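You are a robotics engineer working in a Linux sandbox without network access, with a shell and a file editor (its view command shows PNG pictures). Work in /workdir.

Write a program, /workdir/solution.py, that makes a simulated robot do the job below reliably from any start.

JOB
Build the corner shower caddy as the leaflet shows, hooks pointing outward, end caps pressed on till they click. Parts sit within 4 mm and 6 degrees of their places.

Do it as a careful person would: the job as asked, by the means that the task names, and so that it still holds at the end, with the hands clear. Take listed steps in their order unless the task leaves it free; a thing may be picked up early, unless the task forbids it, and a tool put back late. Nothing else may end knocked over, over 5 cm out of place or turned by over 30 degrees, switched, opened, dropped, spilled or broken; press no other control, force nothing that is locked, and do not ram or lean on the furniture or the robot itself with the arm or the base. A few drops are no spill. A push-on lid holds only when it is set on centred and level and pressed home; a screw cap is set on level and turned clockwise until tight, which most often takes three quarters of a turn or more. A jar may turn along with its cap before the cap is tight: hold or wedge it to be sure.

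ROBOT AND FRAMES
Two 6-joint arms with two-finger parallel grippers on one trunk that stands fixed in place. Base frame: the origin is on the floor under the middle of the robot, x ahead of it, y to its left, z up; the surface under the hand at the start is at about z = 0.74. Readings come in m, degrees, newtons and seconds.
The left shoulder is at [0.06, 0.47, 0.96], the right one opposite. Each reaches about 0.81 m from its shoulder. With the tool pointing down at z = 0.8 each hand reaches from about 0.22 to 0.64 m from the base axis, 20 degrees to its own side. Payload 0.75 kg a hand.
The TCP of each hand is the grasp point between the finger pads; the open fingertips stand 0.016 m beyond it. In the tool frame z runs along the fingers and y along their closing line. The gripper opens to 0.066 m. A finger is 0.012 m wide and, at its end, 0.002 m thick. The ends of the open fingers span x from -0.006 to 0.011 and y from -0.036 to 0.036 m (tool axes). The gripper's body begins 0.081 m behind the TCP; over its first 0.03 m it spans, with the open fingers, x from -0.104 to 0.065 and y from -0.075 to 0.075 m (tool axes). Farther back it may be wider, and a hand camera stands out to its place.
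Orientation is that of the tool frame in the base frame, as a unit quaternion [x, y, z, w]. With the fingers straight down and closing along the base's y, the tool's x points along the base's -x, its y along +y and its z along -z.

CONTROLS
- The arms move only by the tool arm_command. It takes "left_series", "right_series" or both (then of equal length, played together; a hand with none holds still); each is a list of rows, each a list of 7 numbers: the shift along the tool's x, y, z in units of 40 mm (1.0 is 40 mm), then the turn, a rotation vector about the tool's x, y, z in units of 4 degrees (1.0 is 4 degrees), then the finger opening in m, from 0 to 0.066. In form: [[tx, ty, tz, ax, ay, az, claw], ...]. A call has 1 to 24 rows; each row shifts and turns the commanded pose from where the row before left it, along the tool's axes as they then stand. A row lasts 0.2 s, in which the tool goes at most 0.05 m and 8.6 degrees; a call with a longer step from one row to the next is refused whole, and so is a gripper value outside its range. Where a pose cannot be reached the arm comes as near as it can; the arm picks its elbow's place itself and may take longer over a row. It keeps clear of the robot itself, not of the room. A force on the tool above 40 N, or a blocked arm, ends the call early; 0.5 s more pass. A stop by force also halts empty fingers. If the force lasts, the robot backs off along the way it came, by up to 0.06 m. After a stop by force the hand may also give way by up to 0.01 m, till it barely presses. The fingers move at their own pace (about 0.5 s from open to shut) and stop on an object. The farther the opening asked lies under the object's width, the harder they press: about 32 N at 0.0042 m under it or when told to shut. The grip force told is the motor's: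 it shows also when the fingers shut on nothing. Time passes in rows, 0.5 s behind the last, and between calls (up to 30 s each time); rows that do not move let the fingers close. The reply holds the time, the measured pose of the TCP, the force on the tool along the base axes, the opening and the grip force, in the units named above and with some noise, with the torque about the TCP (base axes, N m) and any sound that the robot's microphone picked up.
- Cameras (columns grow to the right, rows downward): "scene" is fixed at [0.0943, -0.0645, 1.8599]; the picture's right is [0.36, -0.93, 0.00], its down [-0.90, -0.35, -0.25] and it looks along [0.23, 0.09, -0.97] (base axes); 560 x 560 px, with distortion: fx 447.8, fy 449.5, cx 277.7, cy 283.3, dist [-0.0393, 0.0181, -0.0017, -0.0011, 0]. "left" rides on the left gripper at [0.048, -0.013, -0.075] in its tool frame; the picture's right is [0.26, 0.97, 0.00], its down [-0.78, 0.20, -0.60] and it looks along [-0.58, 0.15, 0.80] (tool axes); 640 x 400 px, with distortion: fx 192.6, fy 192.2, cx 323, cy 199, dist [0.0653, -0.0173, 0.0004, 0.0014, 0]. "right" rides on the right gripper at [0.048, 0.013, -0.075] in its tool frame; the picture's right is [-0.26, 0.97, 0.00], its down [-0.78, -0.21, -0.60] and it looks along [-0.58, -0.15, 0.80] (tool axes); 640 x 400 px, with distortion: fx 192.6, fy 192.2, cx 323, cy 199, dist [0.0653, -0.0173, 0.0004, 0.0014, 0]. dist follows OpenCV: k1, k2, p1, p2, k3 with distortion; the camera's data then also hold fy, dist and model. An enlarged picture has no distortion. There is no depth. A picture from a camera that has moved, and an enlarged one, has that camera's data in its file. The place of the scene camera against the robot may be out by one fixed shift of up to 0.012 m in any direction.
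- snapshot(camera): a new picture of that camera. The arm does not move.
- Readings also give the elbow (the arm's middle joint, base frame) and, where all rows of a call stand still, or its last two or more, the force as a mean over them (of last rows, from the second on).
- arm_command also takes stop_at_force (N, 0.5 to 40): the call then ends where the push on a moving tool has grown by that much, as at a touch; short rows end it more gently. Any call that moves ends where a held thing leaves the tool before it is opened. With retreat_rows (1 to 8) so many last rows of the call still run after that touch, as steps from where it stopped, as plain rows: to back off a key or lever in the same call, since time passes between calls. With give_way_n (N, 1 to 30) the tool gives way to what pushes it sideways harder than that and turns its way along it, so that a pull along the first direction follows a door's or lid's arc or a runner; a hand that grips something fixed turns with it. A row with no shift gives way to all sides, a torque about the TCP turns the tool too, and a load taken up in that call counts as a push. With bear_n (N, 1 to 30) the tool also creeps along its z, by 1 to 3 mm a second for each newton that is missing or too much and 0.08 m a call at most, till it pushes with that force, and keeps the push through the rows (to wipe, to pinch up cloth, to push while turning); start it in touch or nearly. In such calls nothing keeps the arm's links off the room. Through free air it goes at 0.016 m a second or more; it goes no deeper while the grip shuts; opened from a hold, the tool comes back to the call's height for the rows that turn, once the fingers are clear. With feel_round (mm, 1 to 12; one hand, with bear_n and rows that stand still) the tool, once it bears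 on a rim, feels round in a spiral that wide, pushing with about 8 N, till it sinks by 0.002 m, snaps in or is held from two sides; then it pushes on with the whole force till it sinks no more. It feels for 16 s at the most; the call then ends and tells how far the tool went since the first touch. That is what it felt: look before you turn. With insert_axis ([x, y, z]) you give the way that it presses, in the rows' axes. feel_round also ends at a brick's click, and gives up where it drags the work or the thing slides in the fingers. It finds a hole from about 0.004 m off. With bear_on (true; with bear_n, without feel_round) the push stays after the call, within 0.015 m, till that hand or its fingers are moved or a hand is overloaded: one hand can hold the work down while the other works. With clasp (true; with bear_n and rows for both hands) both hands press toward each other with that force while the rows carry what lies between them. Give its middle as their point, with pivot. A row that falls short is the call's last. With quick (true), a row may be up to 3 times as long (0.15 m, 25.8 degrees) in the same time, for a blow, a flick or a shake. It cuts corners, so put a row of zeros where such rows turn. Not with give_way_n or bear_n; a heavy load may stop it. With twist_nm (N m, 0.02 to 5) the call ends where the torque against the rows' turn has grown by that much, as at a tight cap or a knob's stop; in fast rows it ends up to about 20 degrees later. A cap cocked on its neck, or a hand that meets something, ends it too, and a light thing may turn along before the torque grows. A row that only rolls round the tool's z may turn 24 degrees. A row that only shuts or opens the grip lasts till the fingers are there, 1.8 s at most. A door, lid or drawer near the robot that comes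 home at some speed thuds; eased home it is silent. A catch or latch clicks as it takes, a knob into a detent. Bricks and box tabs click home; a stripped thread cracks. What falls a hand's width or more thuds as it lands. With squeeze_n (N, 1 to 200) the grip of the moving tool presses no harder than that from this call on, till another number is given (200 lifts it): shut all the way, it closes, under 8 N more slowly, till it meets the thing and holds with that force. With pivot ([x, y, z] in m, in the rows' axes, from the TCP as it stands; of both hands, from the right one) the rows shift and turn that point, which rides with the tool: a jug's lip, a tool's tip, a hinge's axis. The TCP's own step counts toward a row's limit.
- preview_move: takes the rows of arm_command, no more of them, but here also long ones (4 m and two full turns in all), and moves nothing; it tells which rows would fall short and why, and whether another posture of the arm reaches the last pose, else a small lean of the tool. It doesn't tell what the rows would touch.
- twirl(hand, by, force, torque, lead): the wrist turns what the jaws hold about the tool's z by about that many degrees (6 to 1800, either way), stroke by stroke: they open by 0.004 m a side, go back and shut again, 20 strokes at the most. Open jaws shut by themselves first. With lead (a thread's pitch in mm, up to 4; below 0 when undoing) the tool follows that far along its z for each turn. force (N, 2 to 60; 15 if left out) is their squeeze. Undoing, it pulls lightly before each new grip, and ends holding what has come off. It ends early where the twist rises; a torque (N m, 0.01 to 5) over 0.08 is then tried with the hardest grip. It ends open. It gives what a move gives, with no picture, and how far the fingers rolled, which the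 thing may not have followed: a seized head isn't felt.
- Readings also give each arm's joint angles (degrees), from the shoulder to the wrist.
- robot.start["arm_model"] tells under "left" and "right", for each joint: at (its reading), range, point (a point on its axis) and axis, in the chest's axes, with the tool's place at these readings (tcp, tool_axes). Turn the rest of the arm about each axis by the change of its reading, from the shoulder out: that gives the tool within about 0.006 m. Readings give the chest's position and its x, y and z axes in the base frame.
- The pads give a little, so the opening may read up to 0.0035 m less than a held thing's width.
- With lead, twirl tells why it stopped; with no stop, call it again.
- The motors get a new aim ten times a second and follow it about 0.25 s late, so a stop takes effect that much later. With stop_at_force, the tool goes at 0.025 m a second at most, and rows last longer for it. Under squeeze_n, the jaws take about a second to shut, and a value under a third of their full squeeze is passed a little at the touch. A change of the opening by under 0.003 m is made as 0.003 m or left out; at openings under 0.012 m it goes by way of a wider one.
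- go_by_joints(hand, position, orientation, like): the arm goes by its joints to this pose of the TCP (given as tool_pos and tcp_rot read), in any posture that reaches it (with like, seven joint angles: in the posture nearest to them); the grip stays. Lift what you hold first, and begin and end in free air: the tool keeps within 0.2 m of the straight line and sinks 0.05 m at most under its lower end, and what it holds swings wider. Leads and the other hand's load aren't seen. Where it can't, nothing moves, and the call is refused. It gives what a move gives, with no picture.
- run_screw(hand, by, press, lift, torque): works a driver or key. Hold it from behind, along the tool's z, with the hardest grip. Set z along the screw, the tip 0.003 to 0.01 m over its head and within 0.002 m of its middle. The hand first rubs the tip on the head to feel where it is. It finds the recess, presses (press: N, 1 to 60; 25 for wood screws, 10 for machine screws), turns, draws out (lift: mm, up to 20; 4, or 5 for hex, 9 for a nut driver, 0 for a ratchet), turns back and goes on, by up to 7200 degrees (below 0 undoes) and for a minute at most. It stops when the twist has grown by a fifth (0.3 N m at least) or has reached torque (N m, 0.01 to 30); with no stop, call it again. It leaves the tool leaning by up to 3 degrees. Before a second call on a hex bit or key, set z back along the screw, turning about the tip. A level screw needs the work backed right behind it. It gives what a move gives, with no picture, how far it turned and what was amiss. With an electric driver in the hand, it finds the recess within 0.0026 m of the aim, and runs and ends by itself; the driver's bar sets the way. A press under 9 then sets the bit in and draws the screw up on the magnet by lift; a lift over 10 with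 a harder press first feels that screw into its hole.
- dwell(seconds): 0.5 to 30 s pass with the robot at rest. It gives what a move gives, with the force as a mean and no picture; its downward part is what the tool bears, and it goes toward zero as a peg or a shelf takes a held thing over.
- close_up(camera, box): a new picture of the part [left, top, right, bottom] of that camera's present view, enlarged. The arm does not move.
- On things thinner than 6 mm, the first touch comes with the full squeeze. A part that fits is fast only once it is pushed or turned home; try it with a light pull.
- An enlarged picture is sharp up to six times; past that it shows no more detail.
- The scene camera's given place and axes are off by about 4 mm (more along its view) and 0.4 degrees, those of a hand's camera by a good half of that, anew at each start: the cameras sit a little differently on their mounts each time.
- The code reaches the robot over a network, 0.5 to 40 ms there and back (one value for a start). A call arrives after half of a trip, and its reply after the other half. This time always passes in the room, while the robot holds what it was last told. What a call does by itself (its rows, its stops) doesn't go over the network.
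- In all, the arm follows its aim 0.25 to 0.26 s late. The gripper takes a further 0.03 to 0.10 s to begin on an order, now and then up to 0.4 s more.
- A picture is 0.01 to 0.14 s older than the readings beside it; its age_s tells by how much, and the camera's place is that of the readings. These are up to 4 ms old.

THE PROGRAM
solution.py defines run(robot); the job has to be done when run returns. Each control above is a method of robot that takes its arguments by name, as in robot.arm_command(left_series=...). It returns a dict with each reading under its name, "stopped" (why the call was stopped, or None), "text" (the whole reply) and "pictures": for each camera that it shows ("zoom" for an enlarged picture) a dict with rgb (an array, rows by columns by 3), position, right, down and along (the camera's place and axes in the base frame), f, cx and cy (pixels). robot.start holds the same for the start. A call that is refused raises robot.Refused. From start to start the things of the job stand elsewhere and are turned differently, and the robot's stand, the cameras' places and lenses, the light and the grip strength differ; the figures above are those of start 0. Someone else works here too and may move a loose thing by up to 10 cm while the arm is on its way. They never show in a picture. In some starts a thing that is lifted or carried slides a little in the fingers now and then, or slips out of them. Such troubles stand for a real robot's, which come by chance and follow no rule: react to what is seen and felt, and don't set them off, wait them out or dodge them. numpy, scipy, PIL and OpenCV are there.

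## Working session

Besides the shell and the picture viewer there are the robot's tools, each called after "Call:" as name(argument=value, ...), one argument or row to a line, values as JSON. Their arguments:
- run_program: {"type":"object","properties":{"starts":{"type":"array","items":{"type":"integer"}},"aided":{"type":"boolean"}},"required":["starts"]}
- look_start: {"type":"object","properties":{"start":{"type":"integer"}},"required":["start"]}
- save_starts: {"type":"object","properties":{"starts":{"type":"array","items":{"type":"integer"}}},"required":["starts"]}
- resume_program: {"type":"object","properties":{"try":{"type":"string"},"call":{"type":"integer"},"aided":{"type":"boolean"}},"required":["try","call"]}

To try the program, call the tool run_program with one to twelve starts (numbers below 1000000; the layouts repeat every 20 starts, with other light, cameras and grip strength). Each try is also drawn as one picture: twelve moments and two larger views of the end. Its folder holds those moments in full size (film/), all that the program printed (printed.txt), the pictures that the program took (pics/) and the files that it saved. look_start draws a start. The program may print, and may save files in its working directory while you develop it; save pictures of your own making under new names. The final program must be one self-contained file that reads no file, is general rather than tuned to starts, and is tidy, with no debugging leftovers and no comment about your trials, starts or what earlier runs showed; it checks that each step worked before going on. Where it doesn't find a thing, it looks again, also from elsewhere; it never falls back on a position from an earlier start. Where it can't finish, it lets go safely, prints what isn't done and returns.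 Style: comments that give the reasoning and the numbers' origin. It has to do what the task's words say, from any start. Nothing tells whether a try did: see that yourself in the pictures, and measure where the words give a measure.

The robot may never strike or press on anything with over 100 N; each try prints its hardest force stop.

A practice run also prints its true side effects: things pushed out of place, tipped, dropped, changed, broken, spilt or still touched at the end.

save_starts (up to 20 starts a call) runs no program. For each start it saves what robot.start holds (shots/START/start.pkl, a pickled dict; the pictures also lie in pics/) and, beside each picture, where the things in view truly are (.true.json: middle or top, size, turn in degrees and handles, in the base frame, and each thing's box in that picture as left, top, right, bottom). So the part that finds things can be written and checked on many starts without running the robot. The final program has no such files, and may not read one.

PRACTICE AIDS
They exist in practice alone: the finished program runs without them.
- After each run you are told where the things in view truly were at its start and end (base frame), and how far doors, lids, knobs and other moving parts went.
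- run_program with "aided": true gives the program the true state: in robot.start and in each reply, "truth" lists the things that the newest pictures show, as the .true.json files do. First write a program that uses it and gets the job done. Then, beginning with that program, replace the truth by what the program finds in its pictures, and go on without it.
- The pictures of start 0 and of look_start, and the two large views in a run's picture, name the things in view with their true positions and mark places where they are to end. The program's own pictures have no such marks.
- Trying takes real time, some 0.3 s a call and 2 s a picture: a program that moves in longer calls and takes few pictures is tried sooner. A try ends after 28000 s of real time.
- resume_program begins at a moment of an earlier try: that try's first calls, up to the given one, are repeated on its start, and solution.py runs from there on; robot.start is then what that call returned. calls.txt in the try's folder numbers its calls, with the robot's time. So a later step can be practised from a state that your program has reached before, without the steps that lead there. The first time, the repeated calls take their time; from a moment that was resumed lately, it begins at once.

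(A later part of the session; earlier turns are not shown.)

Call:
run_program(
  starts=[0,1,2,3,4,6,7,8],
)

```text
start 0: the program ran to its end; ended at 46 s after 23 calls; force stops 0; side effects: none; picture: runs/011_start0/film.png
truly, at the start (base frame, m): caddy base middle [0.503, -0.004, 0.753], turned -91.0 degrees; hook shelf middle [0.46, 0.277, 0.75], turned -91.0 degrees; soap shelf middle [0.468, -0.336, 0.75], turned -93.0 degrees; long leg middle [0.32, 0.445, 0.812], turned -93.0 degrees; short leg middle [0.317, 0.395, 0.797], turned -93.0 degrees; long leg middle [0.311, 0.295, 0.812], turned -93.0 degrees; short leg middle [0.314, 0.345, 0.797], turned -93.0 degrees; long leg middle [0.308, 0.246, 0.812], turned -93.0 degrees; short leg middle [0.305, 0.196, 0.797], turned -93.0 degrees; flannel hook middle [0.289, -0.371, 0.777], turned -95.0 degrees; flannel hook middle [0.283, -0.43, 0.777], turned -95.0 degrees; drip pan middle [0.329, 0.098, 0.751], turned -6.0 degrees; soap pan middle [0.286, -0.013, 0.75], turned 5.0 degrees; drain grid middle [0.338, -0.107, 0.752], turned 17.0 degrees; rose soap middle [0.274, -0.19, 0.75], turned 5.0 degrees; brush pot middle [0.322, -0.279, 0.775], turned -80.0 degrees
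truly, at the end (base frame, m): caddy base middle [0.503, -0.004, 0.753], turned -91.0 degrees; hook shelf middle [0.46, 0.277, 0.75], turned -91.0 degrees; soap shelf middle [0.468, -0.336, 0.75], turned -93.0 degrees; long leg middle [0.32, 0.445, 0.812], turned -93.0 degrees; short leg middle [0.317, 0.395, 0.797], turned -93.0 degrees; long leg middle [0.311, 0.295, 0.812], turned -93.0 degrees; short leg middle [0.314, 0.345, 0.797], turned -93.0 degrees; long leg middle [0.308, 0.246, 0.812], turned -93.0 degrees; short leg middle [0.305, 0.196, 0.797], turned -93.0 degrees; flannel hook middle [0.289, -0.371, 0.777], turned -95.0 degrees; flannel hook middle [0.283, -0.43, 0.777], turned -95.0 degrees; drip pan middle [0.329, 0.098, 0.751], turned -6.0 degrees; soap pan middle [0.286, -0.013, 0.75], turned 5.0 degrees; drain grid middle [0.338, -0.107, 0.752], turned 17.0 degrees; rose soap middle [0.274, -0.19, 0.75], turned 5.0 degrees; brush pot middle [0.322, -0.279, 0.775], turned -80.0 degrees

start 1: the program ran to its end; ended at 50 s after 23 calls; force stops 0; side effects: none; picture: runs/011_start1/film.png
truly, at the start (base frame, m): caddy base middle [0.604, -0.019, 0.753], turned -102.0 degrees; hook shelf middle [0.618, 0.31, 0.75], turned -91.0 degrees; soap shelf middle [0.628, -0.339, 0.75], turned -99.0 degrees; long leg middle [0.424, 0.401, 0.812], turned -100.0 degrees; short leg middle [0.416, 0.352, 0.797], turned -100.0 degrees; long leg middle [0.399, 0.253, 0.812], turned -100.0 degrees; short leg middle [0.408, 0.302, 0.797], turned -100.0 degrees; long leg middle [0.391, 0.204, 0.812], turned -100.0 degrees; short leg middle [0.383, 0.155, 0.797], turned -100.0 degrees; flannel hook middle [0.423, -0.44, 0.777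], turned -100.0 degrees; flannel hook middle [0.412, -0.499, 0.777], turned -100.0 degrees; drip pan middle [0.402, 0.06, 0.751], turned -8.0 degrees; soap pan middle [0.383, -0.031, 0.75], turned 5.0 degrees; drain grid middle [0.365, -0.112, 0.752], turned 7.0 degrees; rose soap middle [0.427, -0.198, 0.75], turned 9.0 degrees; brush pot middle [0.472, -0.292, 0.775], turned -104.0 degrees
truly, at the end (base frame, m): caddy base middle [0.604, -0.019, 0.753], turned -102.0 degrees; hook shelf middle [0.618, 0.31, 0.75], turned -91.0 degrees; soap shelf middle [0.628, -0.339, 0.75], turned -99.0 degrees; long leg middle [0.424, 0.401, 0.812], turned -100.0 degrees; short leg middle [0.416, 0.352, 0.797], turned -100.0 degrees; long leg middle [0.399, 0.253, 0.812], turned -100.0 degrees; short leg middle [0.408, 0.302, 0.797], turned -100.0 degrees; long leg middle [0.391, 0.204, 0.812], turned -100.0 degrees; short leg middle [0.383, 0.155, 0.797], turned -100.0 degrees; flannel hook middle [0.423, -0.44, 0.777], turned -100.0 degrees; flannel hook middle [0.412, -0.499, 0.777], turned -100.0 degrees; drip pan middle [0.402, 0.06, 0.751], turned -8.0 degrees; soap pan middle [0.383, -0.031, 0.75], turned 5.0 degrees; drain grid middle [0.365, -0.112, 0.752], turned 7.0 degrees; rose soap middle [0.427, -0.198, 0.75], turned 9.0 degrees; brush pot middle [0.472, -0.292, 0.775], turned -104.0 degrees

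start 2: the program ran to its end; ended at 46 s after 23 calls; force stops 0; side effects: none; picture: runs/011_start2/film.png
truly, at the start (base frame, m): caddy base middle [0.605, -0.026, 0.753], turned -97.0 degrees; hook shelf middle [0.628, 0.281, 0.75], turned -110.0 degrees; soap shelf middle [0.599, -0.36, 0.75], turned -77.0 degrees; long leg middle [0.403, 0.447, 0.812], turned -84.0 degrees; short leg middle [0.409, 0.398, 0.797], turned -84.0 degrees; long leg middle [0.42, 0.298, 0.812], turned -84.0 degrees; short leg middle [0.414, 0.348, 0.797], turned -84.0 degrees; long leg middle [0.425, 0.248, 0.812], turned -84.0 degrees; short leg middle [0.43, 0.199, 0.797], turned -84.0 degrees; flannel hook middle [0.416, -0.403, 0.777], turned -77.0 degrees; flannel hook middle [0.429, -0.462, 0.777], turned -77.0 degrees; drip pan middle [0.381, 0.088, 0.751], turned 20.0 degrees; soap pan middle [0.363, -0.055, 0.75], turned -10.0 degrees; drain grid middle [0.444, -0.166, 0.752], turned 20.0 degrees; rose soap middle [0.355, -0.197, 0.75], turned -7.0 degrees; brush pot middle [0.367, -0.272, 0.775], turned -107.0 degrees
truly, at the end (base frame, m): caddy base middle [0.605, -0.026, 0.753], turned -97.0 degrees; hook shelf middle [0.628, 0.281, 0.75], turned -110.0 degrees; soap shelf middle [0.599, -0.36, 0.75], turned -77.0 degrees; long leg middle [0.403, 0.447, 0.812], turned -84.0 degrees; short leg middle [0.409, 0.398, 0.797], turned -84.0 degrees; long leg middle [0.42, 0.298, 0.812], turned -84.0 degrees; short leg middle [0.414, 0.348, 0.797], turned -84.0 degrees; long leg middle [0.425, 0.248, 0.812], turned -84.0 degrees; short leg middle [0.43, 0.199, 0.797], turned -84.0 degrees; flannel hook middle [0.416, -0.403, 0.777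], turned -77.0 degrees; flannel hook middle [0.429, -0.462, 0.777], turned -77.0 degrees; drip pan middle [0.381, 0.088, 0.751], turned 20.0 degrees; soap pan middle [0.363, -0.055, 0.75], turned -10.0 degrees; drain grid middle [0.444, -0.166, 0.752], turned 20.0 degrees; rose soap middle [0.355, -0.197, 0.75], turned -7.0 degrees; brush pot middle [0.367, -0.272, 0.775], turned -107.0 degrees

start 3: the program ran to its end; ended at 47 s after 23 calls; force stops 0; side effects: none; picture: runs/011_start3/film.png
truly, at the start (base frame, m): caddy base middle [0.573, -0.04, 0.753], turned -87.0 degrees; hook shelf middle [0.569, 0.285, 0.75], turned -84.0 degrees; soap shelf middle [0.585, -0.364, 0.75], turned -86.0 degrees; long leg middle [0.389, 0.417, 0.812], turned -83.0 degrees; short leg middle [0.395, 0.367, 0.797], turned -83.0 degrees; long leg middle [0.406, 0.268, 0.812], turned -83.0 degrees; short leg middle [0.401, 0.318, 0.797], turned -83.0 degrees; long leg middle [0.412, 0.218, 0.812], turned -83.0 degrees; short leg middle [0.418, 0.169, 0.797], turned -83.0 degrees; flannel hook middle [0.41, -0.423, 0.777], turned -107.0 degrees; flannel hook middle [0.392, -0.48, 0.777], turned -107.0 degrees; drip pan middle [0.39, 0.069, 0.751], turned -7.0 degrees; soap pan middle [0.394, -0.018, 0.75], turned 14.0 degrees; drain grid middle [0.362, -0.109, 0.752], turned 0.0 degrees; rose soap middle [0.394, -0.184, 0.75], turned -7.0 degrees; brush pot middle [0.414, -0.302, 0.775], turned -86.0 degrees
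truly, at the end (base frame, m): caddy base middle [0.573, -0.04, 0.753], turned -87.0 degrees; hook shelf middle [0.569, 0.285, 0.75], turned -84.0 degrees; soap shelf middle [0.585, -0.364, 0.75], turned -86.0 degrees; long leg middle [0.389, 0.417, 0.812], turned -83.0 degrees; short leg middle [0.395, 0.367, 0.797], turned -83.0 degrees; long leg middle [0.406, 0.268, 0.812], turned -83.0 degrees; short leg middle [0.401, 0.318, 0.797], turned -83.0 degrees; long leg middle [0.412, 0.218, 0.812], turned -83.0 degrees; short leg middle [0.418, 0.169, 0.797], turned -83.0 degrees; flannel hook middle [0.41, -0.423, 0.777], turned -107.0 degrees; flannel hook middle [0.392, -0.48, 0.777], turned -107.0 degrees; drip pan middle [0.39, 0.069, 0.751], turned -7.0 degrees; soap pan middle [0.394, -0.018, 0.75], turned 14.0 degrees; drain grid middle [0.362, -0.109, 0.752], turned 0.0 degrees; rose soap middle [0.394, -0.184, 0.75], turned -7.0 degrees; brush pot middle [0.414, -0.302, 0.775], turned -86.0 degrees

start 4: the program ran to its end; ended at 45 s after 23 calls; force stops 0; side effects: none; picture: runs/011_start4/film.png
truly, at the start (base frame, m): caddy base middle [0.61, -0.056, 0.753], turned -89.0 degrees; hook shelf middle [0.562, 0.247, 0.75], turned -86.0 degrees; soap shelf middle [0.606, -0.366, 0.75], turned -84.0 degrees; long leg middle [0.389, 0.382, 0.812], turned -86.0 degrees; short leg middle [0.392, 0.332, 0.797], turned -86.0 degrees; long leg middle [0.398, 0.232, 0.812], turned -86.0 degrees; short leg middle [0.395, 0.282, 0.797], turned -86.0 degrees; long leg middle [0.401, 0.182, 0.812], turned -86.0 degrees; short leg middle [0.404, 0.132, 0.797], turned -86.0 degrees; flannel hook middle [0.393, -0.413, 0.777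], turned -86.0 degrees; flannel hook middle [0.396, -0.473, 0.777], turned -86.0 degrees; drip pan middle [0.398, 0.052, 0.751], turned 1.0 degrees; soap pan middle [0.371, -0.031, 0.75], turned 12.0 degrees; drain grid middle [0.405, -0.116, 0.752], turned -6.0 degrees; rose soap middle [0.437, -0.19, 0.75], turned -8.0 degrees; brush pot middle [0.356, -0.287, 0.775], turned -82.0 degrees
truly, at the end (base frame, m): caddy base middle [0.61, -0.056, 0.753], turned -89.0 degrees; hook shelf middle [0.562, 0.247, 0.75], turned -86.0 degrees; soap shelf middle [0.606, -0.366, 0.75], turned -84.0 degrees; long leg middle [0.389, 0.382, 0.812], turned -86.0 degrees; short leg middle [0.392, 0.332, 0.797], turned -86.0 degrees; long leg middle [0.398, 0.232, 0.812], turned -86.0 degrees; short leg middle [0.395, 0.282, 0.797], turned -86.0 degrees; long leg middle [0.401, 0.182, 0.812], turned -86.0 degrees; short leg middle [0.404, 0.132, 0.797], turned -86.0 degrees; flannel hook middle [0.393, -0.413, 0.777], turned -86.0 degrees; flannel hook middle [0.396, -0.473, 0.777], turned -86.0 degrees; drip pan middle [0.398, 0.052, 0.751], turned 1.0 degrees; soap pan middle [0.371, -0.031, 0.75], turned 12.0 degrees; drain grid middle [0.405, -0.116, 0.752], turned -6.0 degrees; rose soap middle [0.437, -0.19, 0.75], turned -8.0 degrees; brush pot middle [0.356, -0.287, 0.775], turned -82.0 degrees

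start 6: the program ran to its end; ended at 46 s after 23 calls; force stops 0; side effects: none; picture: runs/011_start6/film.png
truly, at the start (base frame, m): caddy base middle [0.614, -0.029, 0.753], turned -84.0 degrees; hook shelf middle [0.578, 0.289, 0.75], turned -64.0 degrees; soap shelf middle [0.598, -0.367, 0.75], turned -97.0 degrees; long leg middle [0.357, 0.426, 0.812], turned -83.0 degrees; short leg middle [0.363, 0.376, 0.797], turned -83.0 degrees; long leg middle [0.375, 0.277, 0.812], turned -83.0 degrees; short leg middle [0.369, 0.327, 0.797], turned -83.0 degrees; long leg middle [0.381, 0.227, 0.812], turned -83.0 degrees; short leg middle [0.387, 0.178, 0.797], turned -83.0 degrees; flannel hook middle [0.416, -0.428, 0.777], turned -101.0 degrees; flannel hook middle [0.404, -0.486, 0.777], turned -101.0 degrees; drip pan middle [0.39, 0.073, 0.751], turned -12.0 degrees; soap pan middle [0.422, -0.012, 0.75], turned 2.0 degrees; drain grid middle [0.409, -0.097, 0.752], turned -16.0 degrees; rose soap middle [0.434, -0.168, 0.75], turned 3.0 degrees; brush pot middle [0.439, -0.273, 0.775], turned -65.0 degrees
truly, at the end (base frame, m): caddy base middle [0.614, -0.029, 0.753], turned -84.0 degrees; hook shelf middle [0.578, 0.289, 0.75], turned -64.0 degrees; soap shelf middle [0.598, -0.367, 0.75], turned -97.0 degrees; long leg middle [0.357, 0.426, 0.812], turned -83.0 degrees; short leg middle [0.363, 0.376, 0.797], turned -83.0 degrees; long leg middle [0.375, 0.277, 0.812], turned -83.0 degrees; short leg middle [0.369, 0.327, 0.797], turned -83.0 degrees; long leg middle [0.381, 0.227, 0.812], turned -83.0 degrees; short leg middle [0.387, 0.178, 0.797], turned -83.0 degrees; flannel hook middle [0.416, -0.428, 0.777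], turned -101.0 degrees; flannel hook middle [0.404, -0.486, 0.777], turned -101.0 degrees; drip pan middle [0.39, 0.073, 0.751], turned -12.0 degrees; soap pan middle [0.422, -0.012, 0.75], turned 2.0 degrees; drain grid middle [0.409, -0.097, 0.752], turned -16.0 degrees; rose soap middle [0.434, -0.168, 0.75], turned 3.0 degrees; brush pot middle [0.439, -0.273, 0.775], turned -65.0 degrees

start 7: the program ran to its end; ended at 48 s after 23 calls; force stops 0; side effects: none; picture: runs/011_start7/film.png
truly, at the start (base frame, m): caddy base middle [0.607, -0.017, 0.753], turned -95.0 degrees; hook shelf middle [0.588, 0.323, 0.75], turned -102.0 degrees; soap shelf middle [0.582, -0.325, 0.75], turned -96.0 degrees; long leg middle [0.39, 0.388, 0.812], turned -82.0 degrees; short leg middle [0.397, 0.338, 0.797], turned -82.0 degrees; long leg middle [0.41, 0.239, 0.812], turned -82.0 degrees; short leg middle [0.403, 0.289, 0.797], turned -82.0 degrees; long leg middle [0.417, 0.19, 0.812], turned -82.0 degrees; short leg middle [0.423, 0.14, 0.797], turned -82.0 degrees; flannel hook middle [0.41, -0.42, 0.777], turned -75.0 degrees; flannel hook middle [0.425, -0.478, 0.777], turned -75.0 degrees; drip pan middle [0.363, 0.063, 0.751], turned 1.0 degrees; soap pan middle [0.384, -0.014, 0.75], turned -1.0 degrees; drain grid middle [0.417, -0.104, 0.752], turned 12.0 degrees; rose soap middle [0.366, -0.18, 0.75], turned -25.0 degrees; brush pot middle [0.427, -0.292, 0.775], turned -85.0 degrees
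truly, at the end (base frame, m): caddy base middle [0.607, -0.017, 0.753], turned -95.0 degrees; hook shelf middle [0.588, 0.323, 0.75], turned -102.0 degrees; soap shelf middle [0.582, -0.325, 0.75], turned -96.0 degrees; long leg middle [0.39, 0.388, 0.812], turned -82.0 degrees; short leg middle [0.397, 0.338, 0.797], turned -82.0 degrees; long leg middle [0.41, 0.239, 0.812], turned -82.0 degrees; short leg middle [0.403, 0.289, 0.797], turned -82.0 degrees; long leg middle [0.417, 0.19, 0.812], turned -82.0 degrees; short leg middle [0.423, 0.14, 0.797], turned -82.0 degrees; flannel hook middle [0.41, -0.42, 0.777], turned -75.0 degrees; flannel hook middle [0.425, -0.478, 0.777], turned -75.0 degrees; drip pan middle [0.363, 0.063, 0.751], turned 1.0 degrees; soap pan middle [0.384, -0.014, 0.75], turned -1.0 degrees; drain grid middle [0.417, -0.104, 0.752], turned 12.0 degrees; rose soap middle [0.366, -0.18, 0.75], turned -25.0 degrees; brush pot middle [0.427, -0.292, 0.775], turned -85.0 degrees

start 8: the program ran to its end; ended at 48 s after 23 calls; force stops 0; side effects: none; picture: runs/011_start8/film.png
truly, at the start (base frame, m): caddy base middle [0.553, -0.003, 0.753], turned -92.0 degrees; hook shelf middle [0.559, 0.288, 0.75], turned -101.0 degrees; soap shelf middle [0.568, -0.322, 0.75], turned -81.0 degrees; long leg middle [0.394, 0.424, 0.812], turned -93.0 degrees; short leg middle [0.391, 0.374, 0.797], turned -93.0 degrees; long leg middle [0.385, 0.275, 0.812], turned -93.0 degrees; short leg middle [0.388, 0.324, 0.797], turned -93.0 degrees; long leg middle [0.383, 0.225, 0.812], turned -93.0 degrees; short leg middle [0.38, 0.175, 0.797], turned -93.0 degrees; flannel hook middle [0.402, -0.417, 0.777],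 turned -98.0 degrees; flannel hook middle [0.394, -0.477, 0.777], turned -98.0 degrees; drip pan middle [0.37, 0.103, 0.751], turned 6.0 degrees; soap pan middle [0.375, -0.022, 0.75], turned 15.0 degrees; drain grid middle [0.361, -0.12, 0.752], turned -1.0 degrees; rose soap middle [0.353, -0.192, 0.75], turned 22.0 degrees; brush pot middle [0.348, -0.273, 0.775], turned -109.0 degrees
truly, at the end (base frame, m): caddy base middle [0.553, -0.003, 0.753], turned -92.0 degrees; hook shelf middle [0.559, 0.288, 0.75], turned -101.0 degrees; soap shelf middle [0.568, -0.322, 0.75], turned -81.0 degrees; long leg middle [0.394, 0.424, 0.812], turned -93.0 degrees; short leg middle [0.391, 0.374, 0.797], turned -93.0 degrees; long leg middle [0.385, 0.275, 0.812], turned -93.0 degrees; short leg middle [0.388, 0.324, 0.797], turned -93.0 degrees; long leg middle [0.383, 0.225, 0.812], turned -93.0 degrees; short leg middle [0.38, 0.175, 0.797], turned -93.0 degrees; drip pan middle [0.37, 0.103, 0.751], turned 6.0 degrees; soap pan middle [0.375, -0.022, 0.75], turned 15.0 degrees; drain grid middle [0.361, -0.12, 0.752], turned -1.0 degrees; rose soap middle [0.353, -0.192, 0.75], turned 22.0 degrees; brush pot middle [0.348, -0.273, 0.775], turned -109.0 degrees; leg board middle [0.387, 0.3, 0.752], turned -93.0 degrees; hook board middle [0.377, -0.444, 0.764], turned -98.0 degrees
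```

```bash
cd /workdir; for r in runs/011_*; do echo $r $(grep -c truth $r/log.txt) $(tail -1 $r/log.txt); grep -E "try" $r/log.txt | awk '{n=NF; s=$0; sub(/.*try /,"",s); print s}' | python3 -c "
import sys,re
d={}
for l in sys.stdin:
    m=re.match(r'([a-z ]+) ([\d.]+) ([\d.]+)',l);n,a,w=m[1],float(m[2]),float(m[3])
    if w>.6: d[n]=max(d.get(n,0),a)
print('  ',d)"; done; grep truth runs/011_start1/log.txt; python3 mont.py pics/m0.png 3 0.8 runs/011_start1/v/*survey.jpg runs/011_start1/v/0000a*
```

```text
runs/011_start0 10 23 62 END; waited 24.69
   {'hook shelf': 0.86, 'soap shelf': 0.55, 'base': 0.71, 'soap pan': 0.7, 'drip pan': 0.88, 'brush pot': 0.81, 'soap': 0.53, 'drain grid': 0.74, 'board': 0.72, 'rack': 0.64}
runs/011_start1 10 23 69 END; waited 26.33
   {'hook shelf': 0.91, 'soap shelf': 0.73, 'base': 0.88, 'soap pan': 0.69, 'drip pan': 0.69, 'brush pot': 0.56, 'soap': 0.53, 'drain grid': 0.78, 'board': 0.83, 'rack': 0.59}
runs/011_start2 10 23 65 END; waited 24.47
   {'hook shelf': 0.86, 'base': 0.88, 'soap pan': 0.68, 'drip pan': 0.78, 'brush pot': 0.89, 'soap': 0.59, 'drain grid': 0.73, 'board': 0.74, 'soap shelf': 0.77, 'rack': 0.74}
runs/011_start3 10 23 70 END; waited 25.9
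   {'hook shelf': 0.91, 'base': 0.87, 'soap pan': 0.7, 'drip pan': 0.69, 'brush pot': 0.51, 'soap': 0.53, 'drain grid': 0.73, 'board': 0.67, 'rack': 0.73, 'soap shelf': 0.69}
runs/011_start4 10 23 68 END; waited 24.45
   {'hook shelf': 0.93, 'base': 0.87, 'soap pan': 0.71, 'drip pan': 0.66, 'brush pot': 0.82, 'soap': 0.54, 'drain grid': 0.75, 'board': 0.6, 'rack': 0.74, 'soap shelf': 0.77}
runs/011_start6 10 23 67 END; waited 24.61
   {'hook shelf': 0.89, 'base': 0.87, 'soap pan': 0.62, 'drip pan': 0.78, 'brush pot': 0.81, 'soap': 0.55, 'drain grid': 0.76, 'board': 0.69, 'rack': 0.69, 'soap shelf': 0.73}
runs/011_start7 10 23 71 END; waited 25.35
   {'hook shelf': 0.86, 'soap shelf': 0.7, 'base': 0.88, 'soap pan': 0.65, 'drip pan': 0.75, 'brush pot': 0.88, 'soap': 0.57, 'drain grid': 0.78, 'board': 0.73, 'rack': 0.74}
runs/011_start8 10 23 77 END; waited 25.88
   {'hook shelf': 0.89, 'soap shelf': 0.75, 'base': 0.82, 'soap pan': 0.7, 'drip pan': 0.7, 'brush pot': 0.85, 'soap': 0.64, 'drain grid': 0.75, 'board': 0.75, 'rack': 0.69}
 16   56   truth hook shelf [ -2.49 -30.42   1.55] yaw -1.63 tilt 0.4 0
 16   56   truth soap shelf [-18.17 -37.13   0.46] yaw -3.03 tilt 0.31 0
 16   56   truth base [ -3.64 -28.56   0.33] yaw -2.86 tilt 0.19 0
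 16   56   truth soap pan [ -5.73 -31.28   0.71] yaw 11.89 tilt 1.31 0
 16   56   truth drip pan [ -1.55 -23.16  -1.12] yaw -5.14 tilt 0.32 0
 16   56   truth brush pot [ -58.87 -201.47    1.01] yaw 0.0 tilt 1.44 0
 16   56   truth soap [-171.34   17.45   -0.09] yaw -22.29 tilt 0.78 0
 16   56   truth drain grid [ -7.95 -23.52  -1.3 ] yaw 3.12 tilt 1.14 0
 16   56   truth hook [-9.61 31.07  1.09] yaw 9.0 tilt 3.33 2
 16   56   truth hook [-20.65 -30.81  -1.18] yaw 8.55 tilt 5.85 2
```

View /workdir/pics/m0.png

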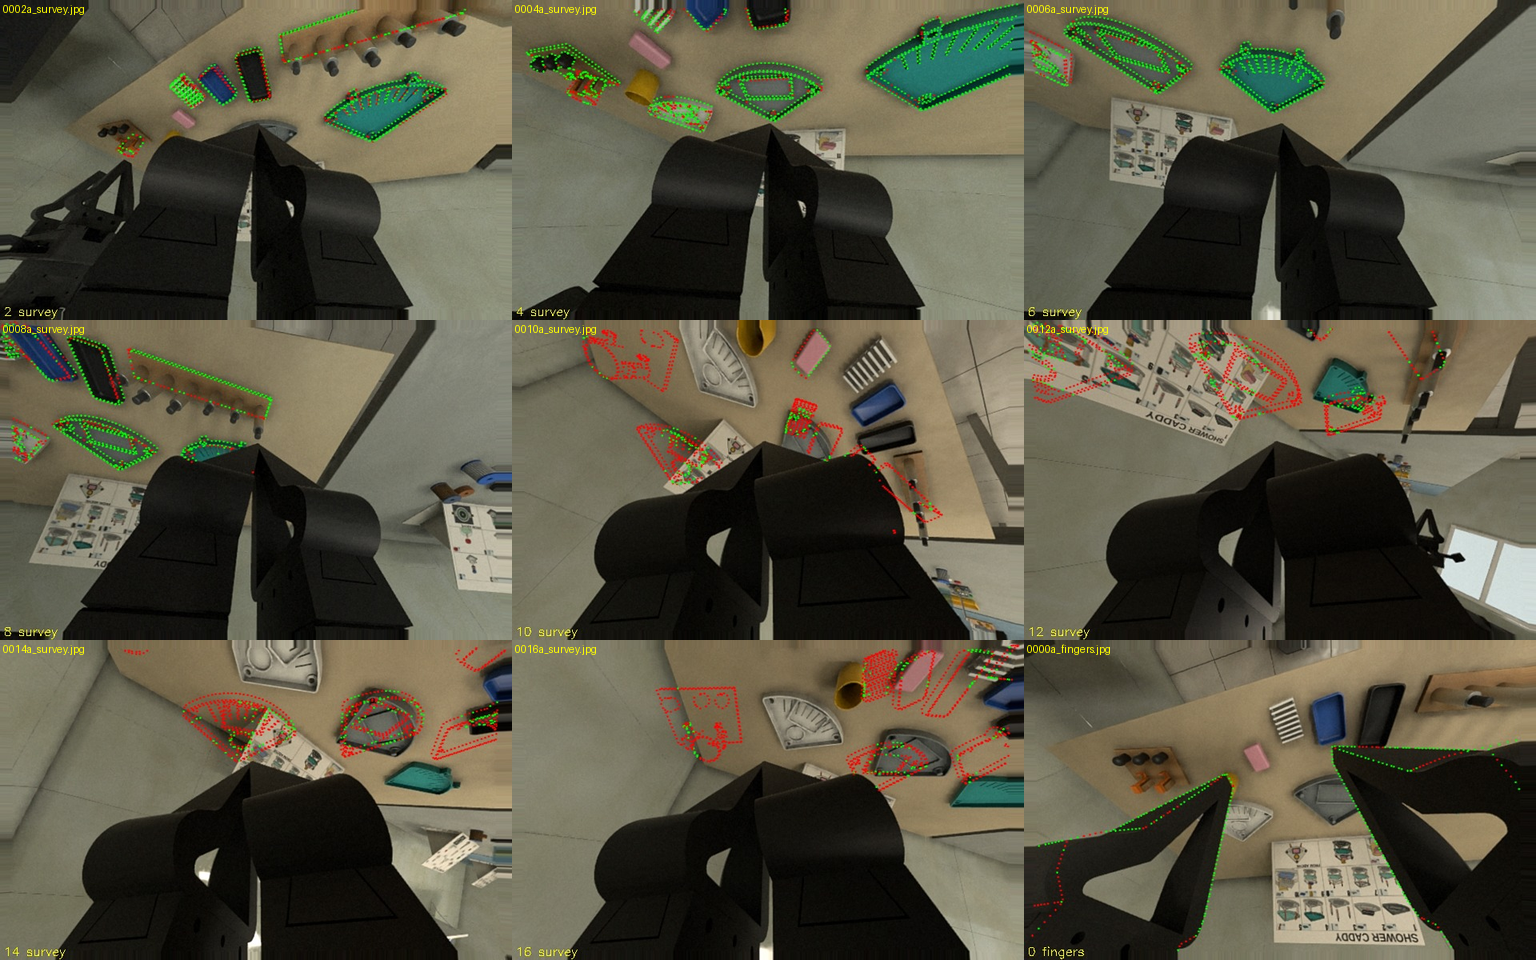

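```bash
cd /workdir
python3 - <<'EOF'
s=open('/workdir/dev/s3_vision.py').read()
s=s.replace('''        # A higher threshold than for measuring keeps the score's peak narrow.
        return self.strength(gradient, 2.5 * grain).sum(0)
''','''        # An edge of the wrong sense counts against a trial, so that clutter scores nothing on the whole.
        power = np.einsum("ptc,ptc->pt", gradient, gradient) + 1e-12
        agree = np.einsum("ptc,pc->pt", gradient, self.step.astype(np.float32)) / np.sqrt(power)
        return np.sum(np.where(self.signed[:, None], agree * agree * agree, 0.25) * power / (power + 6 * grain ** 2), 0)
''')
a=s.index('    def search(self');b=s.index('    def fit(self')
s=s[:a]+'''    def search(self, sights, boldness):
        """Try many random states that the doubt allows and go to the one that puts most points on edges.
        This brings a fit into reach; it leaves the doubt as it is."""
        lines = [Lines(*sight, spacing=8.0, probe=2.5) for sight in sights]
        lines = [line for line in lines if len(line.points)]
        if not lines:
            return
        values, axes = np.linalg.eigh(self.cov)
        root = axes * np.sqrt(np.maximum(values, 0))
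        motions = [line.motion(self) @ root for line in lines]
        # Only the few ways of moving that show most in the pictures are worth trying.
        flat = np.concatenate(motions).reshape(-1, len(values))
        effects, ways = (part[..., -6:] for part in np.linalg.eigh(2 * flat.T @ flat / len(flat)))
        effects = np.sqrt(np.maximum(effects, 1e-6))[:, None]
        best, stray = np.zeros((6, 1)), boldness * effects.max()
        for trials in (1500, 600, 300, 300):
            draws = np.repeat(best, trials // best.shape[1], 1)
            draws[:, 1:] += np.minimum(stray / effects, boldness * 0.7) * self.random.standard_normal((6, trials - 1))
            blur = 1.5 if stray < 6 else 2.5 if stray < 18 else 4.5
            scores = -0.1 * np.sum(draws ** 2, 0)
            for line, motion in zip(lines, motions):
                scores += line.score(line.pixels[:, None] + (motion @ ways @ draws).transpose(0, 2, 1), blur)
            best, stray = draws[:, np.argsort(-scores)[:6]], stray / 3
        self.state = self.state + root @ ways @ best[:, 0]

'''+s[b:]
open('/workdir/dev/s3_vision.py','w').write(s)
EOF
cat > dev/kinfit.py <<'EOF'
import os,sys,glob,pickle,time
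os.environ['OMP_NUM_THREADS']=os.environ['OPENBLAS_NUM_THREADS']='1'
sys.path.insert(0,'/workdir/dev')
import harness,cv2,numpy as np;cv2.setNumThreads(1)
m=harness.load();m.dev.open('/tmp/t');out=[]
m.PASSING*=2
for run in sys.argv[2:]:
    st=int(run.split('start')[-1]);C=harness.calls(run);R=harness.Replay(run,m.dev);b=m.Bench(R)
    tr=harness.truth_of(st)
    for t in b.things:
        x=[x for x in tr if x['name']==harness.TRUE.get(t.name,t.name)]
        if x: tr.remove(x[0]);t.put(None,m.pose(x[0]['centre'])@m.turn('z',x[0]['yaw'])@m.shift(*-np.array(harness.OFF[t.name])),m.spread(.5,.3,.05,.4));t.known=True
    for arm in b.arms:
        v=m.View(R.start['pictures'][arm.side],arm.camera);b.estimate.fit([(v,[arm.fingers],[])],(8,5,3,1.5))
    for c in C:
        if c[1]=='arm_command':
            for arm in b.arms:
                if arm.side+'_series' in c[2]: arm.read(c[3])
            continue
        for side,p in harness.with_rgb(run,c)['pictures'].items():
            if side not in('left','right'): continue
            arm=getattr(b,side);v=m.View(p,arm.camera);s=b.estimate.save();t=time.time()
            a=b.match([v],b.known(),b.known(),(9,5,3,2),.7)
            e=m.to_vector(arm.hand.offset)
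            print(st,c[0],side,round(a,2),arm.q.round(),e[:3]*1e3,e[3:]/m.DEG,round(time.time()-t,1))
            if a<.55: b.estimate.restore(s)
            else: out.append((st,side,arm.q,e,arm.hand.doubt))
pickle.dump(out,open(sys.argv[1],'wb'))
EOF
python3 dev/kinfit.py /tmp/k1.pkl runs/011_start[0-3] > /tmp/k1.txt & python3 dev/kinfit.py /tmp/k2.pkl runs/011_start[4-8] > /tmp/k2.txt; wait; grep '^1 ' /tmp/k1.txt; cat /tmp/k?.txt | awk '{printf "%s ",$4}'; echo; cat /tmp/k?.txt | awk '$2==2||$2==10'
```

```text
0.79 0.75 0.76 0.75 0.81 0.82 
0 2 left 0.76 [-53.   3.  91.   4.  72. -14.] [3.33 6.39 1.02] [ 0.97  2.36 -2.96] 0.3
4 2 left 0.82 [-53.   3.  91.   4.  72. -14.] [-1.99  3.67  1.82] [-2.48  0.69  3.36] 0.3[ WARN:0@2.246] global loadsave.cpp:275 findDecoder imread_('runs/011_start0/pics/004_left.png'): can't open/read file: check file path/integrity
Traceback (most recent call last):
  File "/workdir/dev/kinfit.py", line 20, in <module>
    for side,p in harness.with_rgb(run,c)['pictures'].items():
                  ~~~~~~~~~~~~~~~~^^^^^^^
  File "/workdir/dev/harness.py", line 31, in with_rgb
    r=dict(c[3]);r['pictures']={k:dict(p,rgb=cv2.imread(f'{run}/pics/{c[0]:03d}_{k}.png')[...,::-1]) for k,p in r['pictures'].items()};return r
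                                             ~~~~~~~~~~~~~~~~~~~~~~~~~~~~~~~~~~~~~~~~~~~~^^^^^^^^^^
TypeError: 'NoneType' object is not subscriptable
[ WARN:0@2.744] global loadsave.cpp:275 findDecoder imread_('runs/011_start4/pics/004_left.png'): can't open/read file: check file path/integrity
Traceback (most recent call last):
  File "/workdir/dev/kinfit.py", line 20, in <module>
    for side,p in harness.with_rgb(run,c)['pictures'].items():
                  ~~~~~~~~~~~~~~~~^^^^^^^
  File "/workdir/dev/harness.py", line 31, in with_rgb
    r=dict(c[3]);r['pictures']={k:dict(p,rgb=cv2.imread(f'{run}/pics/{c[0]:03d}_{k}.png')[...,::-1]) for k,p in r['pictures'].items()};return r
                                             ~~~~~~~~~~~~~~~~~~~~~~~~~~~~~~~~~~~~~~~~~~~~^^^^^^^^^^
TypeError: 'NoneType' object is not subscriptable
```

```bash
cd /workdir && ls runs/011_start0/pics runs/011_start0/v runs/011_start0; head -8 runs/011_start0/calls.txt; du -sh runs/011_start0
```

```text
runs/011_start0:
calls.pkl
calls.txt
film
film.png
log.txt
pics
printed.txt
solution.py
source.py
v

runs/011_start0/pics:
000_left.json
000_left.png
000_right.json
000_right.png
000_scene.json
000_scene.png
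002_left.json
002_left.png
005_left.json
005_left.png
007_left.json
007_left.png
010_left.json
010_left.png
012_right.json
012_right.png
015_right.json
015_right.png
017_right.json
017_right.png
020_right.json
020_right.png
024_right.json
024_right.png
025_left.json
025_left.png
028_right.json
028_right.png
029_left.json
029_left.png

runs/011_start0/v:
0000a_fingers.jpg
0002a_survey.jpg
0004a_survey.jpg
0006a_survey.jpg
0008a_survey.jpg
0010a_survey.jpg
0012a_survey.jpg
0014a_survey.jpg
0016a_survey.jpg
0020_hand0.pkl
0020a_hand.jpg
0023_hand90.pkl
0023a_hand.jpg
1 3.0 s arm_command
2 3.1 s snapshot
3 11.0 s arm_command
4 11.1 s snapshot
5 14.8 s arm_command
6 14.8 s snapshot
7 17.5 s arm_command
8 17.5 s snapshot
15M	runs/011_start0
```

```bash
cd /workdir && python3 - <<'EOF'
s=open('dev/harness.py').read()
s=s.replace("""    except Exception: return out
""","""    except Exception: pass
    files=sorted((f for f in glob.glob(run+'/pics/*.png')),key=lambda f:int(f.split('/')[-1].split('_')[0]))
    for c in out:
        for k,p in c[3]['pictures'].items():
            f=[f for f in files[:3] if f.endswith(k+'.png')]
            if f: p['file']=f[0];files.remove(f[0])
    return out
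""").replace("cv2.imread(f'{run}/pics/{c[0]:03d}_{k}.png')","cv2.imread(p['file'])")
open('dev/harness.py','w').write(s)
EOF
python3 dev/kinfit.py /tmp/k1.pkl runs/011_start[0-3] > /tmp/k1.txt & python3 dev/kinfit.py /tmp/k2.pkl runs/011_start[4-8] > /tmp/k2.txt; wait; grep '^1 ' /tmp/k1.txt; cat /tmp/k?.txt | awk '{printf "%s ",$4}'; echo; cat /tmp/k?.txt | awk '$2==2||$2==10'
```

```text
1 0 right 0.8 [53. 20. 71. -0. 90. 53.] [-3.13  0.47  1.42] [ 1.91 -3.37 -1.02] 0.6
1 0 left 0.79 [-43.  17.  80.   0.  84. -43.] [ 1.76 -6.12  0.5 ] [ 1.66 -2.37 -0.12] 0.6
1 2 left 0.8 [-53.   2.  91.   4.  72. -14.] [-2.61 -7.88 -1.24] [ 0.38 -2.97  0.01] 0.3
1 4 left 0.84 [-50.  11. 100.  16.  38. -25.] [-2.31 -9.67 -3.94] [ 1.06 -2.85  0.04] 0.2
1 6 left 0.89 [-20. -16. 119.   7.  48. -12.] [-1.53 -3.69 -5.13] [ 0.42 -2.93  0.01] 0.2
1 8 left 0.8 [-16. -19. 111.   2.  80.  -9.] [-0.56 -1.84 -3.06] [ 0.1  -2.88 -0.07] 0.2
1 10 right 0.79 [ 51.  -2.  94. -21.  73.  -3.] [-6.9  -4.15 -1.3 ] [ 3.02 -0.72 -1.95] 0.6
1 12 right 0.79 [ 50.   5. 104. -32.  19.   8.] [-8.73  6.2   1.3 ] [ 0.37 -1.28 -3.83] 0.1
1 14 right 0.84 [ 21. -19. 125. -16.  27. -14.] [-5.5   2.67  2.13] [ 1.08 -0.71 -3.84] 0.1
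1 16 right 0.81 [ 22. -24. 115. -16.  63.  -3.] [-4.77 -2.77  0.91] [ 2.89 -0.9  -2.55] 0.2
1 19 right 0.87 [ 50.  38.  71. -26.  57.  36.] [-5.85  5.92 -0.93] [ 1.99 -2.63 -2.65] 0.2
1 20 left 0.79 [ -3.   9. 117. -75.  85. 122.] [5.69 3.05 0.8 ] [-2.1   1.38 -0.38] 0.4
1 22 right 0.8 [ 40.  32.  81.  -9.  68. -70.] [-2.51 -3.45  0.86] [ 1.52  2.5  -2.48] 0.2
1 23 left 0.79 [ -3.   9. 117. -75.  85. 122.] [5.87 2.39 0.93] [-2.16  1.37 -0.36] 0.2
0.79 0.75 0.76 0.7 0.83 0.79 0.82 0.85 0.86 0.83 0.82 0.08 0.81 0.2 0.8 0.79 0.8 0.84 0.89 0.8 0.79 0.79 0.84 0.81 0.87 0.79 0.8 0.79 0.84 0.72 0.77 0.82 0.85 0.79 0.85 0.88 0.89 0.84 0.8 0.81 0.8 0.79 0.79 0.78 0.81 0.79 0.87 0.75 0.82 0.85 0.84 0.75 0.83 0.75 0.79 0.74 0.75 0.81 0.82 0.8 0.9 0.83 0.81 0.84 0.83 0.78 0.78 0.81 0.77 0.79 0.84 0.86 0.81 0.8 0.87 0.77 0.86 0.89 0.86 0.81 0.77 0.8 0.81 0.78 0.83 0.78 0.79 0.78 0.87 0.78 0.85 0.85 0.77 0.81 0.81 0.85 0.85 0.81 0.79 0.78 0.8 0.75 0.79 0.76 0.83 0.87 0.86 0.81 0.81 0.73 0.85 0.75 
0 2 left 0.76 [-53.   3.  91.   4.  72. -14.] [3.33 6.39 1.02] [ 0.97  2.36 -2.96] 0.3
0 10 right 0.82 [57. 14. 87.  4. 63. 20.] [ 0.48 -1.44 -1.72] [-1.09  0.1  -0.96] 0.3
1 2 left 0.8 [-53.   2.  91.   4.  72. -14.] [-2.61 -7.88 -1.24] [ 0.38 -2.97  0.01] 0.3
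1 10 right 0.79 [ 51.  -2.  94. -21.  73.  -3.] [-6.9  -4.15 -1.3 ] [ 3.02 -0.72 -1.95] 0.6
2 2 left 0.77 [-53.   3.  91.   4.  72. -14.] [-2.37  0.46  2.62] [-1.92 -0.6   3.21] 0.3
2 10 right 0.85 [ 65.   3.  88. -19.  78.  22.] [-3.41  5.81 -2.12] [ 0.41 -2.03 -0.84] 0.3
3 2 left 0.81 [-53.   2.  91.   4.  72. -14.] [-3.21 -1.84  1.14] [-1.55 -1.01  5.92] 0.5
3 10 right 0.82 [56. -5. 93.  4. 75. -7.] [-6.43  6.33 -3.32] [ 1.07 -3.29 -0.61] 0.2
4 2 left 0.82 [-53.   3.  91.   4.  72. -14.] [-1.99  3.67  1.82] [-2.48  0.69  3.36] 0.3
4 10 right 0.81 [53.  4. 93. -4. 71.  7.] [-3.29  3.24  1.5 ] [ 3.32 -1.84 -6.6 ] 0.6
6 2 left 0.81 [-53.   2.  91.   4.  72. -14.] [-0.58  2.08  1.61] [-1.16 -0.15  3.47] 0.2
6 10 right 0.86 [52.  6. 87. -1. 62. 33.] [-1.54  4.41 -1.8 ] [-0.79 -1.03 -2.34] 0.3
7 2 left 0.79 [-53.   2.  91.   4.  72. -14.] [1.48 0.96 0.66] [ 1.74  0.64 -2.82] 0.3
7 10 right 0.85 [67.  1. 92.  6. 58. 33.] [2.71 1.41 1.45] [-0.25 -0.9  -0.26] 0.2
8 2 left 0.8 [-53.   3.  91.   4.  71. -14.] [ 2.28 -3.01  0.11] [ 2.61 -0.62 -0.77] 0.3
8 10 right 0.83 [52.  8. 86. -5. 69. 41.] [-1.55 -2.49  2.53] [ 1.92 -0.39 -4.04] 0.3
```

```bash
cd /workdir && cat > dev/hyper.py <<'EOF'
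import os,sys,pickle
os.environ['OMP_NUM_THREADS']='1';sys.path.insert(0,'/workdir/dev')
import harness,numpy as np
from scipy.optimize import minimize
m=harness.load();DEG=m.DEG
class R: start=pickle.load(open('shots/3/start.pkl','rb'))
b=m.Bench(R);D=sum((pickle.load(open(f,'rb')) for f in sys.argv[1:]),[]);G={}
for st,side,q,e,C in D: G.setdefault((st,side),[]).append((q,e,C))
def basis(q):
    J=b.left.jacobian(q);B=b.left.error_basis(q);T=b.left.frames(q)[-1];Jr=J.copy();Jr[:3]=0
    return np.c_[J*DEG,B[:,6:9]*DEG,np.eye(6)*[1e-3,1e-3,1e-3,DEG,DEG,DEG],Jr[:,:5]*DEG,np.r_[T[:3,:3].T,np.zeros((3,3))]*1e-3]
names='j1 j2 j3 j4 j5 j6 s2 s3 s5 tx ty tz rx ry rz o1 o2 o3 o4 o5 wx wy wz'.split();n=len(names)
GG=[(np.array([x[0] for x in g]),np.concatenate([basis(x[0]) for x in g]),np.concatenate([x[1] for x in g]),[x[2] for x in g]) for g in G.values()]
from scipy.linalg import block_diag
def f(p,ret=False):
    s1,s2,L=np.exp(p[:n]),np.exp(p[n:2*n]),np.exp(p[-1]);tot=0;g=np.zeros(len(p));inn=[]
    for q,B,e,C in GG:
        d=np.kron(m.length(q[:,None]-q),np.ones((6,6)))/L;k=np.exp(-d);K2=(B*s2**2)@B.T*k
        K=(B*s1**2)@B.T+K2+block_diag(*C)*.3;Ki=np.linalg.inv(K);a=Ki@e;tot+=.5*e@a+.5*np.linalg.slogdet(K)[1];W=Ki-np.outer(a,a)
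        g[:n]+=np.einsum('ik,ik->k',B,W@B)*s1**2;g[n:2*n]+=np.einsum('ik,ik->k',B,(W*k)@B)*s2**2;g[-1]+=.5*np.sum(W*K2*d)
        if ret: inn.append(s1**2*(B.T@a))
    return np.array(inn) if ret else (tot,g)
r=minimize(f,np.r_[np.zeros(n),np.full(n,-1.5),4],jac=True,method='L-BFGS-B',bounds=[(-5,3)]*(2*n)+[(1,7)]);print(r.fun,np.exp(r.x[-1]))
I=f(r.x,True)
for k in range(n): print(names[k],np.exp(r.x[[k,n+k]]),I[:,k].mean().round(2),I[:8,k])
EOF
python3 dev/hyper.py /tmp/k1.pkl /tmp/k2.pkl
```

```text
-3836.7053766077015 100.08791379114176
j1 [0.67 0.04] 0.2 [-0.46  0.67  1.23 -0.05  0.38 -0.43  0.4  -0.57]
j2 [0.11 0.04] 0.06 [0.   0.03 0.07 0.05 0.05 0.12 0.01 0.09]
j3 [0.08 0.01] -0.01 [-0.02  0.02 -0.03  0.   -0.03  0.06 -0.04 -0.04]
j4 [2.   0.01] -0.51 [ 1.58 -1.97 -3.4   0.09 -0.98  1.74 -0.87  1.73]
j5 [1.37 0.01] -0.37 [ 0.32  2.25 -0.26 -2.79 -1.22 -0.34 -2.7  -0.67]
j6 [1.68 0.01] -0.08 [-1.08 -0.8   0.08 -0.1  -0.19  1.09 -0.03  2.43]
s2 [0.13 0.01] 0.05 [-0.01 -0.02  0.03  0.05  0.02  0.11  0.02  0.08]
s3 [0.08 0.01] -0.02 [-0.04  0.   -0.06 -0.01 -0.05  0.02 -0.02 -0.02]
s5 [0.01 0.01] -0.0 [-0. -0. -0. -0. -0. -0.  0.  0.]
tx [0.02 0.22] -0.0 [-0. -0. -0.  0. -0. -0.  0. -0.]
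ty [0.06 0.85] 0.0 [-0.    0.   -0.    0.01  0.    0.    0.    0.  ]
tz [0.42 0.01] -0.05 [-0.03 -0.3   0.7  -0.29 -0.09 -0.22 -0.25 -0.02]
rx [0.16 0.01] -0.01 [ 0.19 -0.17  0.11 -0.04 -0.02 -0.15 -0.   -0.2 ]
ry [0.4  0.01] -0.37 [-0.48 -0.37 -0.38 -0.24 -0.46 -0.25 -0.54 -0.12]
rz [1.68 0.01] -0.08 [-1.08 -0.8   0.08 -0.1  -0.19  1.09 -0.03  2.43]
o1 [0.06 0.01] 0.0 [ 0.01 -0.02 -0.04 -0.03  0.01 -0.01  0.    0.02]
o2 [0.01 0.07] 0.0 [ 0.  0. -0.  0.  0.  0.  0. -0.]
o3 [0.01 0.07] 0.0 [ 0.  0. -0.  0.  0.  0.  0. -0.]
o4 [0.17 0.09] -0.02 [ 0.11 -0.08 -0.1   0.1   0.03  0.11 -0.08 -0.02]
o5 [0.01 0.01] 0.0 [ 0. -0.  0. -0.  0. -0.  0.  0.]
wx [4.2  0.49] -0.88 [ 1.7   7.22  1.08 -8.65 -3.55 -0.7  -7.87 -1.75]
wy [1.68 0.01] -0.03 [-1.76  1.42  2.3  -0.06  0.54 -1.42 -0.05 -1.82]
wz [0.01 0.92] 0.0 [-0.  0. -0.  0.  0.  0.  0. -0.]
```

```bash
cd /workdir && python3 - <<'EOF'
s=open('dev/s4_arm.py').read()
a=s.index('# How the true hand');b=s.index('WIDE_OPEN')
s=s[:a]+'''# How far the true hand may be from the read one, as pictures from many postures show. Lasting:
# each joint's zero, the shoulder's place and the tool's seat. Passing: what changes with posture.
LASTING = np.r_[np.array([0.7, 0.2, 0.2, 2, 1.5, 2.5]) * DEG, np.array([4.5, 2.5, 1]) * MM, spread(0.5, 0.5, 0.4, 0.2)]
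PASSING = spread(1, 1, 0.2, 0.2)
'''+s[b:]
a=s.index('        J = self.jacobian(q)\n        levers');b=s.index('    def joints_for')
s=s[:a]+'''        shoulder = np.r_[self.frames(q)[-1][:3, :3].T, np.zeros((3, 3))]
        return np.c_[self.jacobian(q), shoulder, np.eye(6), np.eye(6)]

'''+s[b:]
s=s.replace("keep = np.exp(-0.02 - length(q - self.q) / 30)","keep = np.exp(-0.02 - length(q - self.q) / 60)")
open('dev/s4_arm.py','w').write(s)
s=open('dev/kinfit.py').read()
s=s.replace("m.PASSING*=2\n","").replace("            if a<.55","""            if c[0] in(20,23) and st in(1,2):
                im=cv2.resize(np.clip(255*(v.rgb/160.)**.55,0,255).astype('u1'),None,fx=4,fy=4,interpolation=cv2.INTER_CUBIC)
                for u in m.Lines(v,[b.right.hand,b.right.fingers],spacing=1.5).pixels: cv2.circle(im,tuple(int(x) for x in (u+.5)*4),1,(255,0,0),-1)
                harness.sheet([im[:800,900:1700][::-1,::-1]],f'/tmp/hand{st}_{c[0]}.png',1)
            if a<.55""")
open('dev/kinfit.py','w').write(s)
EOF
python3 dev/kinfit.py /tmp/k1.pkl runs/011_start[0-3] > /tmp/k1.txt & python3 dev/kinfit.py /tmp/k2.pkl runs/011_start[4-8] > /tmp/k2.txt; wait; cat /tmp/k?.txt | awk '$4<0.72'; python3 mont.py pics/m0.png 2 0.9 /tmp/hand1_2[03].png
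```

```text
0 4 left 0.71 [-46.   9.  96.   9.  38.  -7.] [5.31 8.94 3.02] [ 0.45  2.05 -3.82] 0.1
0 20 left 0.0 [ -1.  13. 116. -82.  88. 127.] [-9.57  7.2  -6.4 ] [-0.31 -3.05 -1.77] 0.1
0 23 left 0.0 [ -1.  13. 116. -82.  88. 127.] [-9.55  7.2  -6.4 ] [-0.31 -3.05 -1.78] 0.1
```

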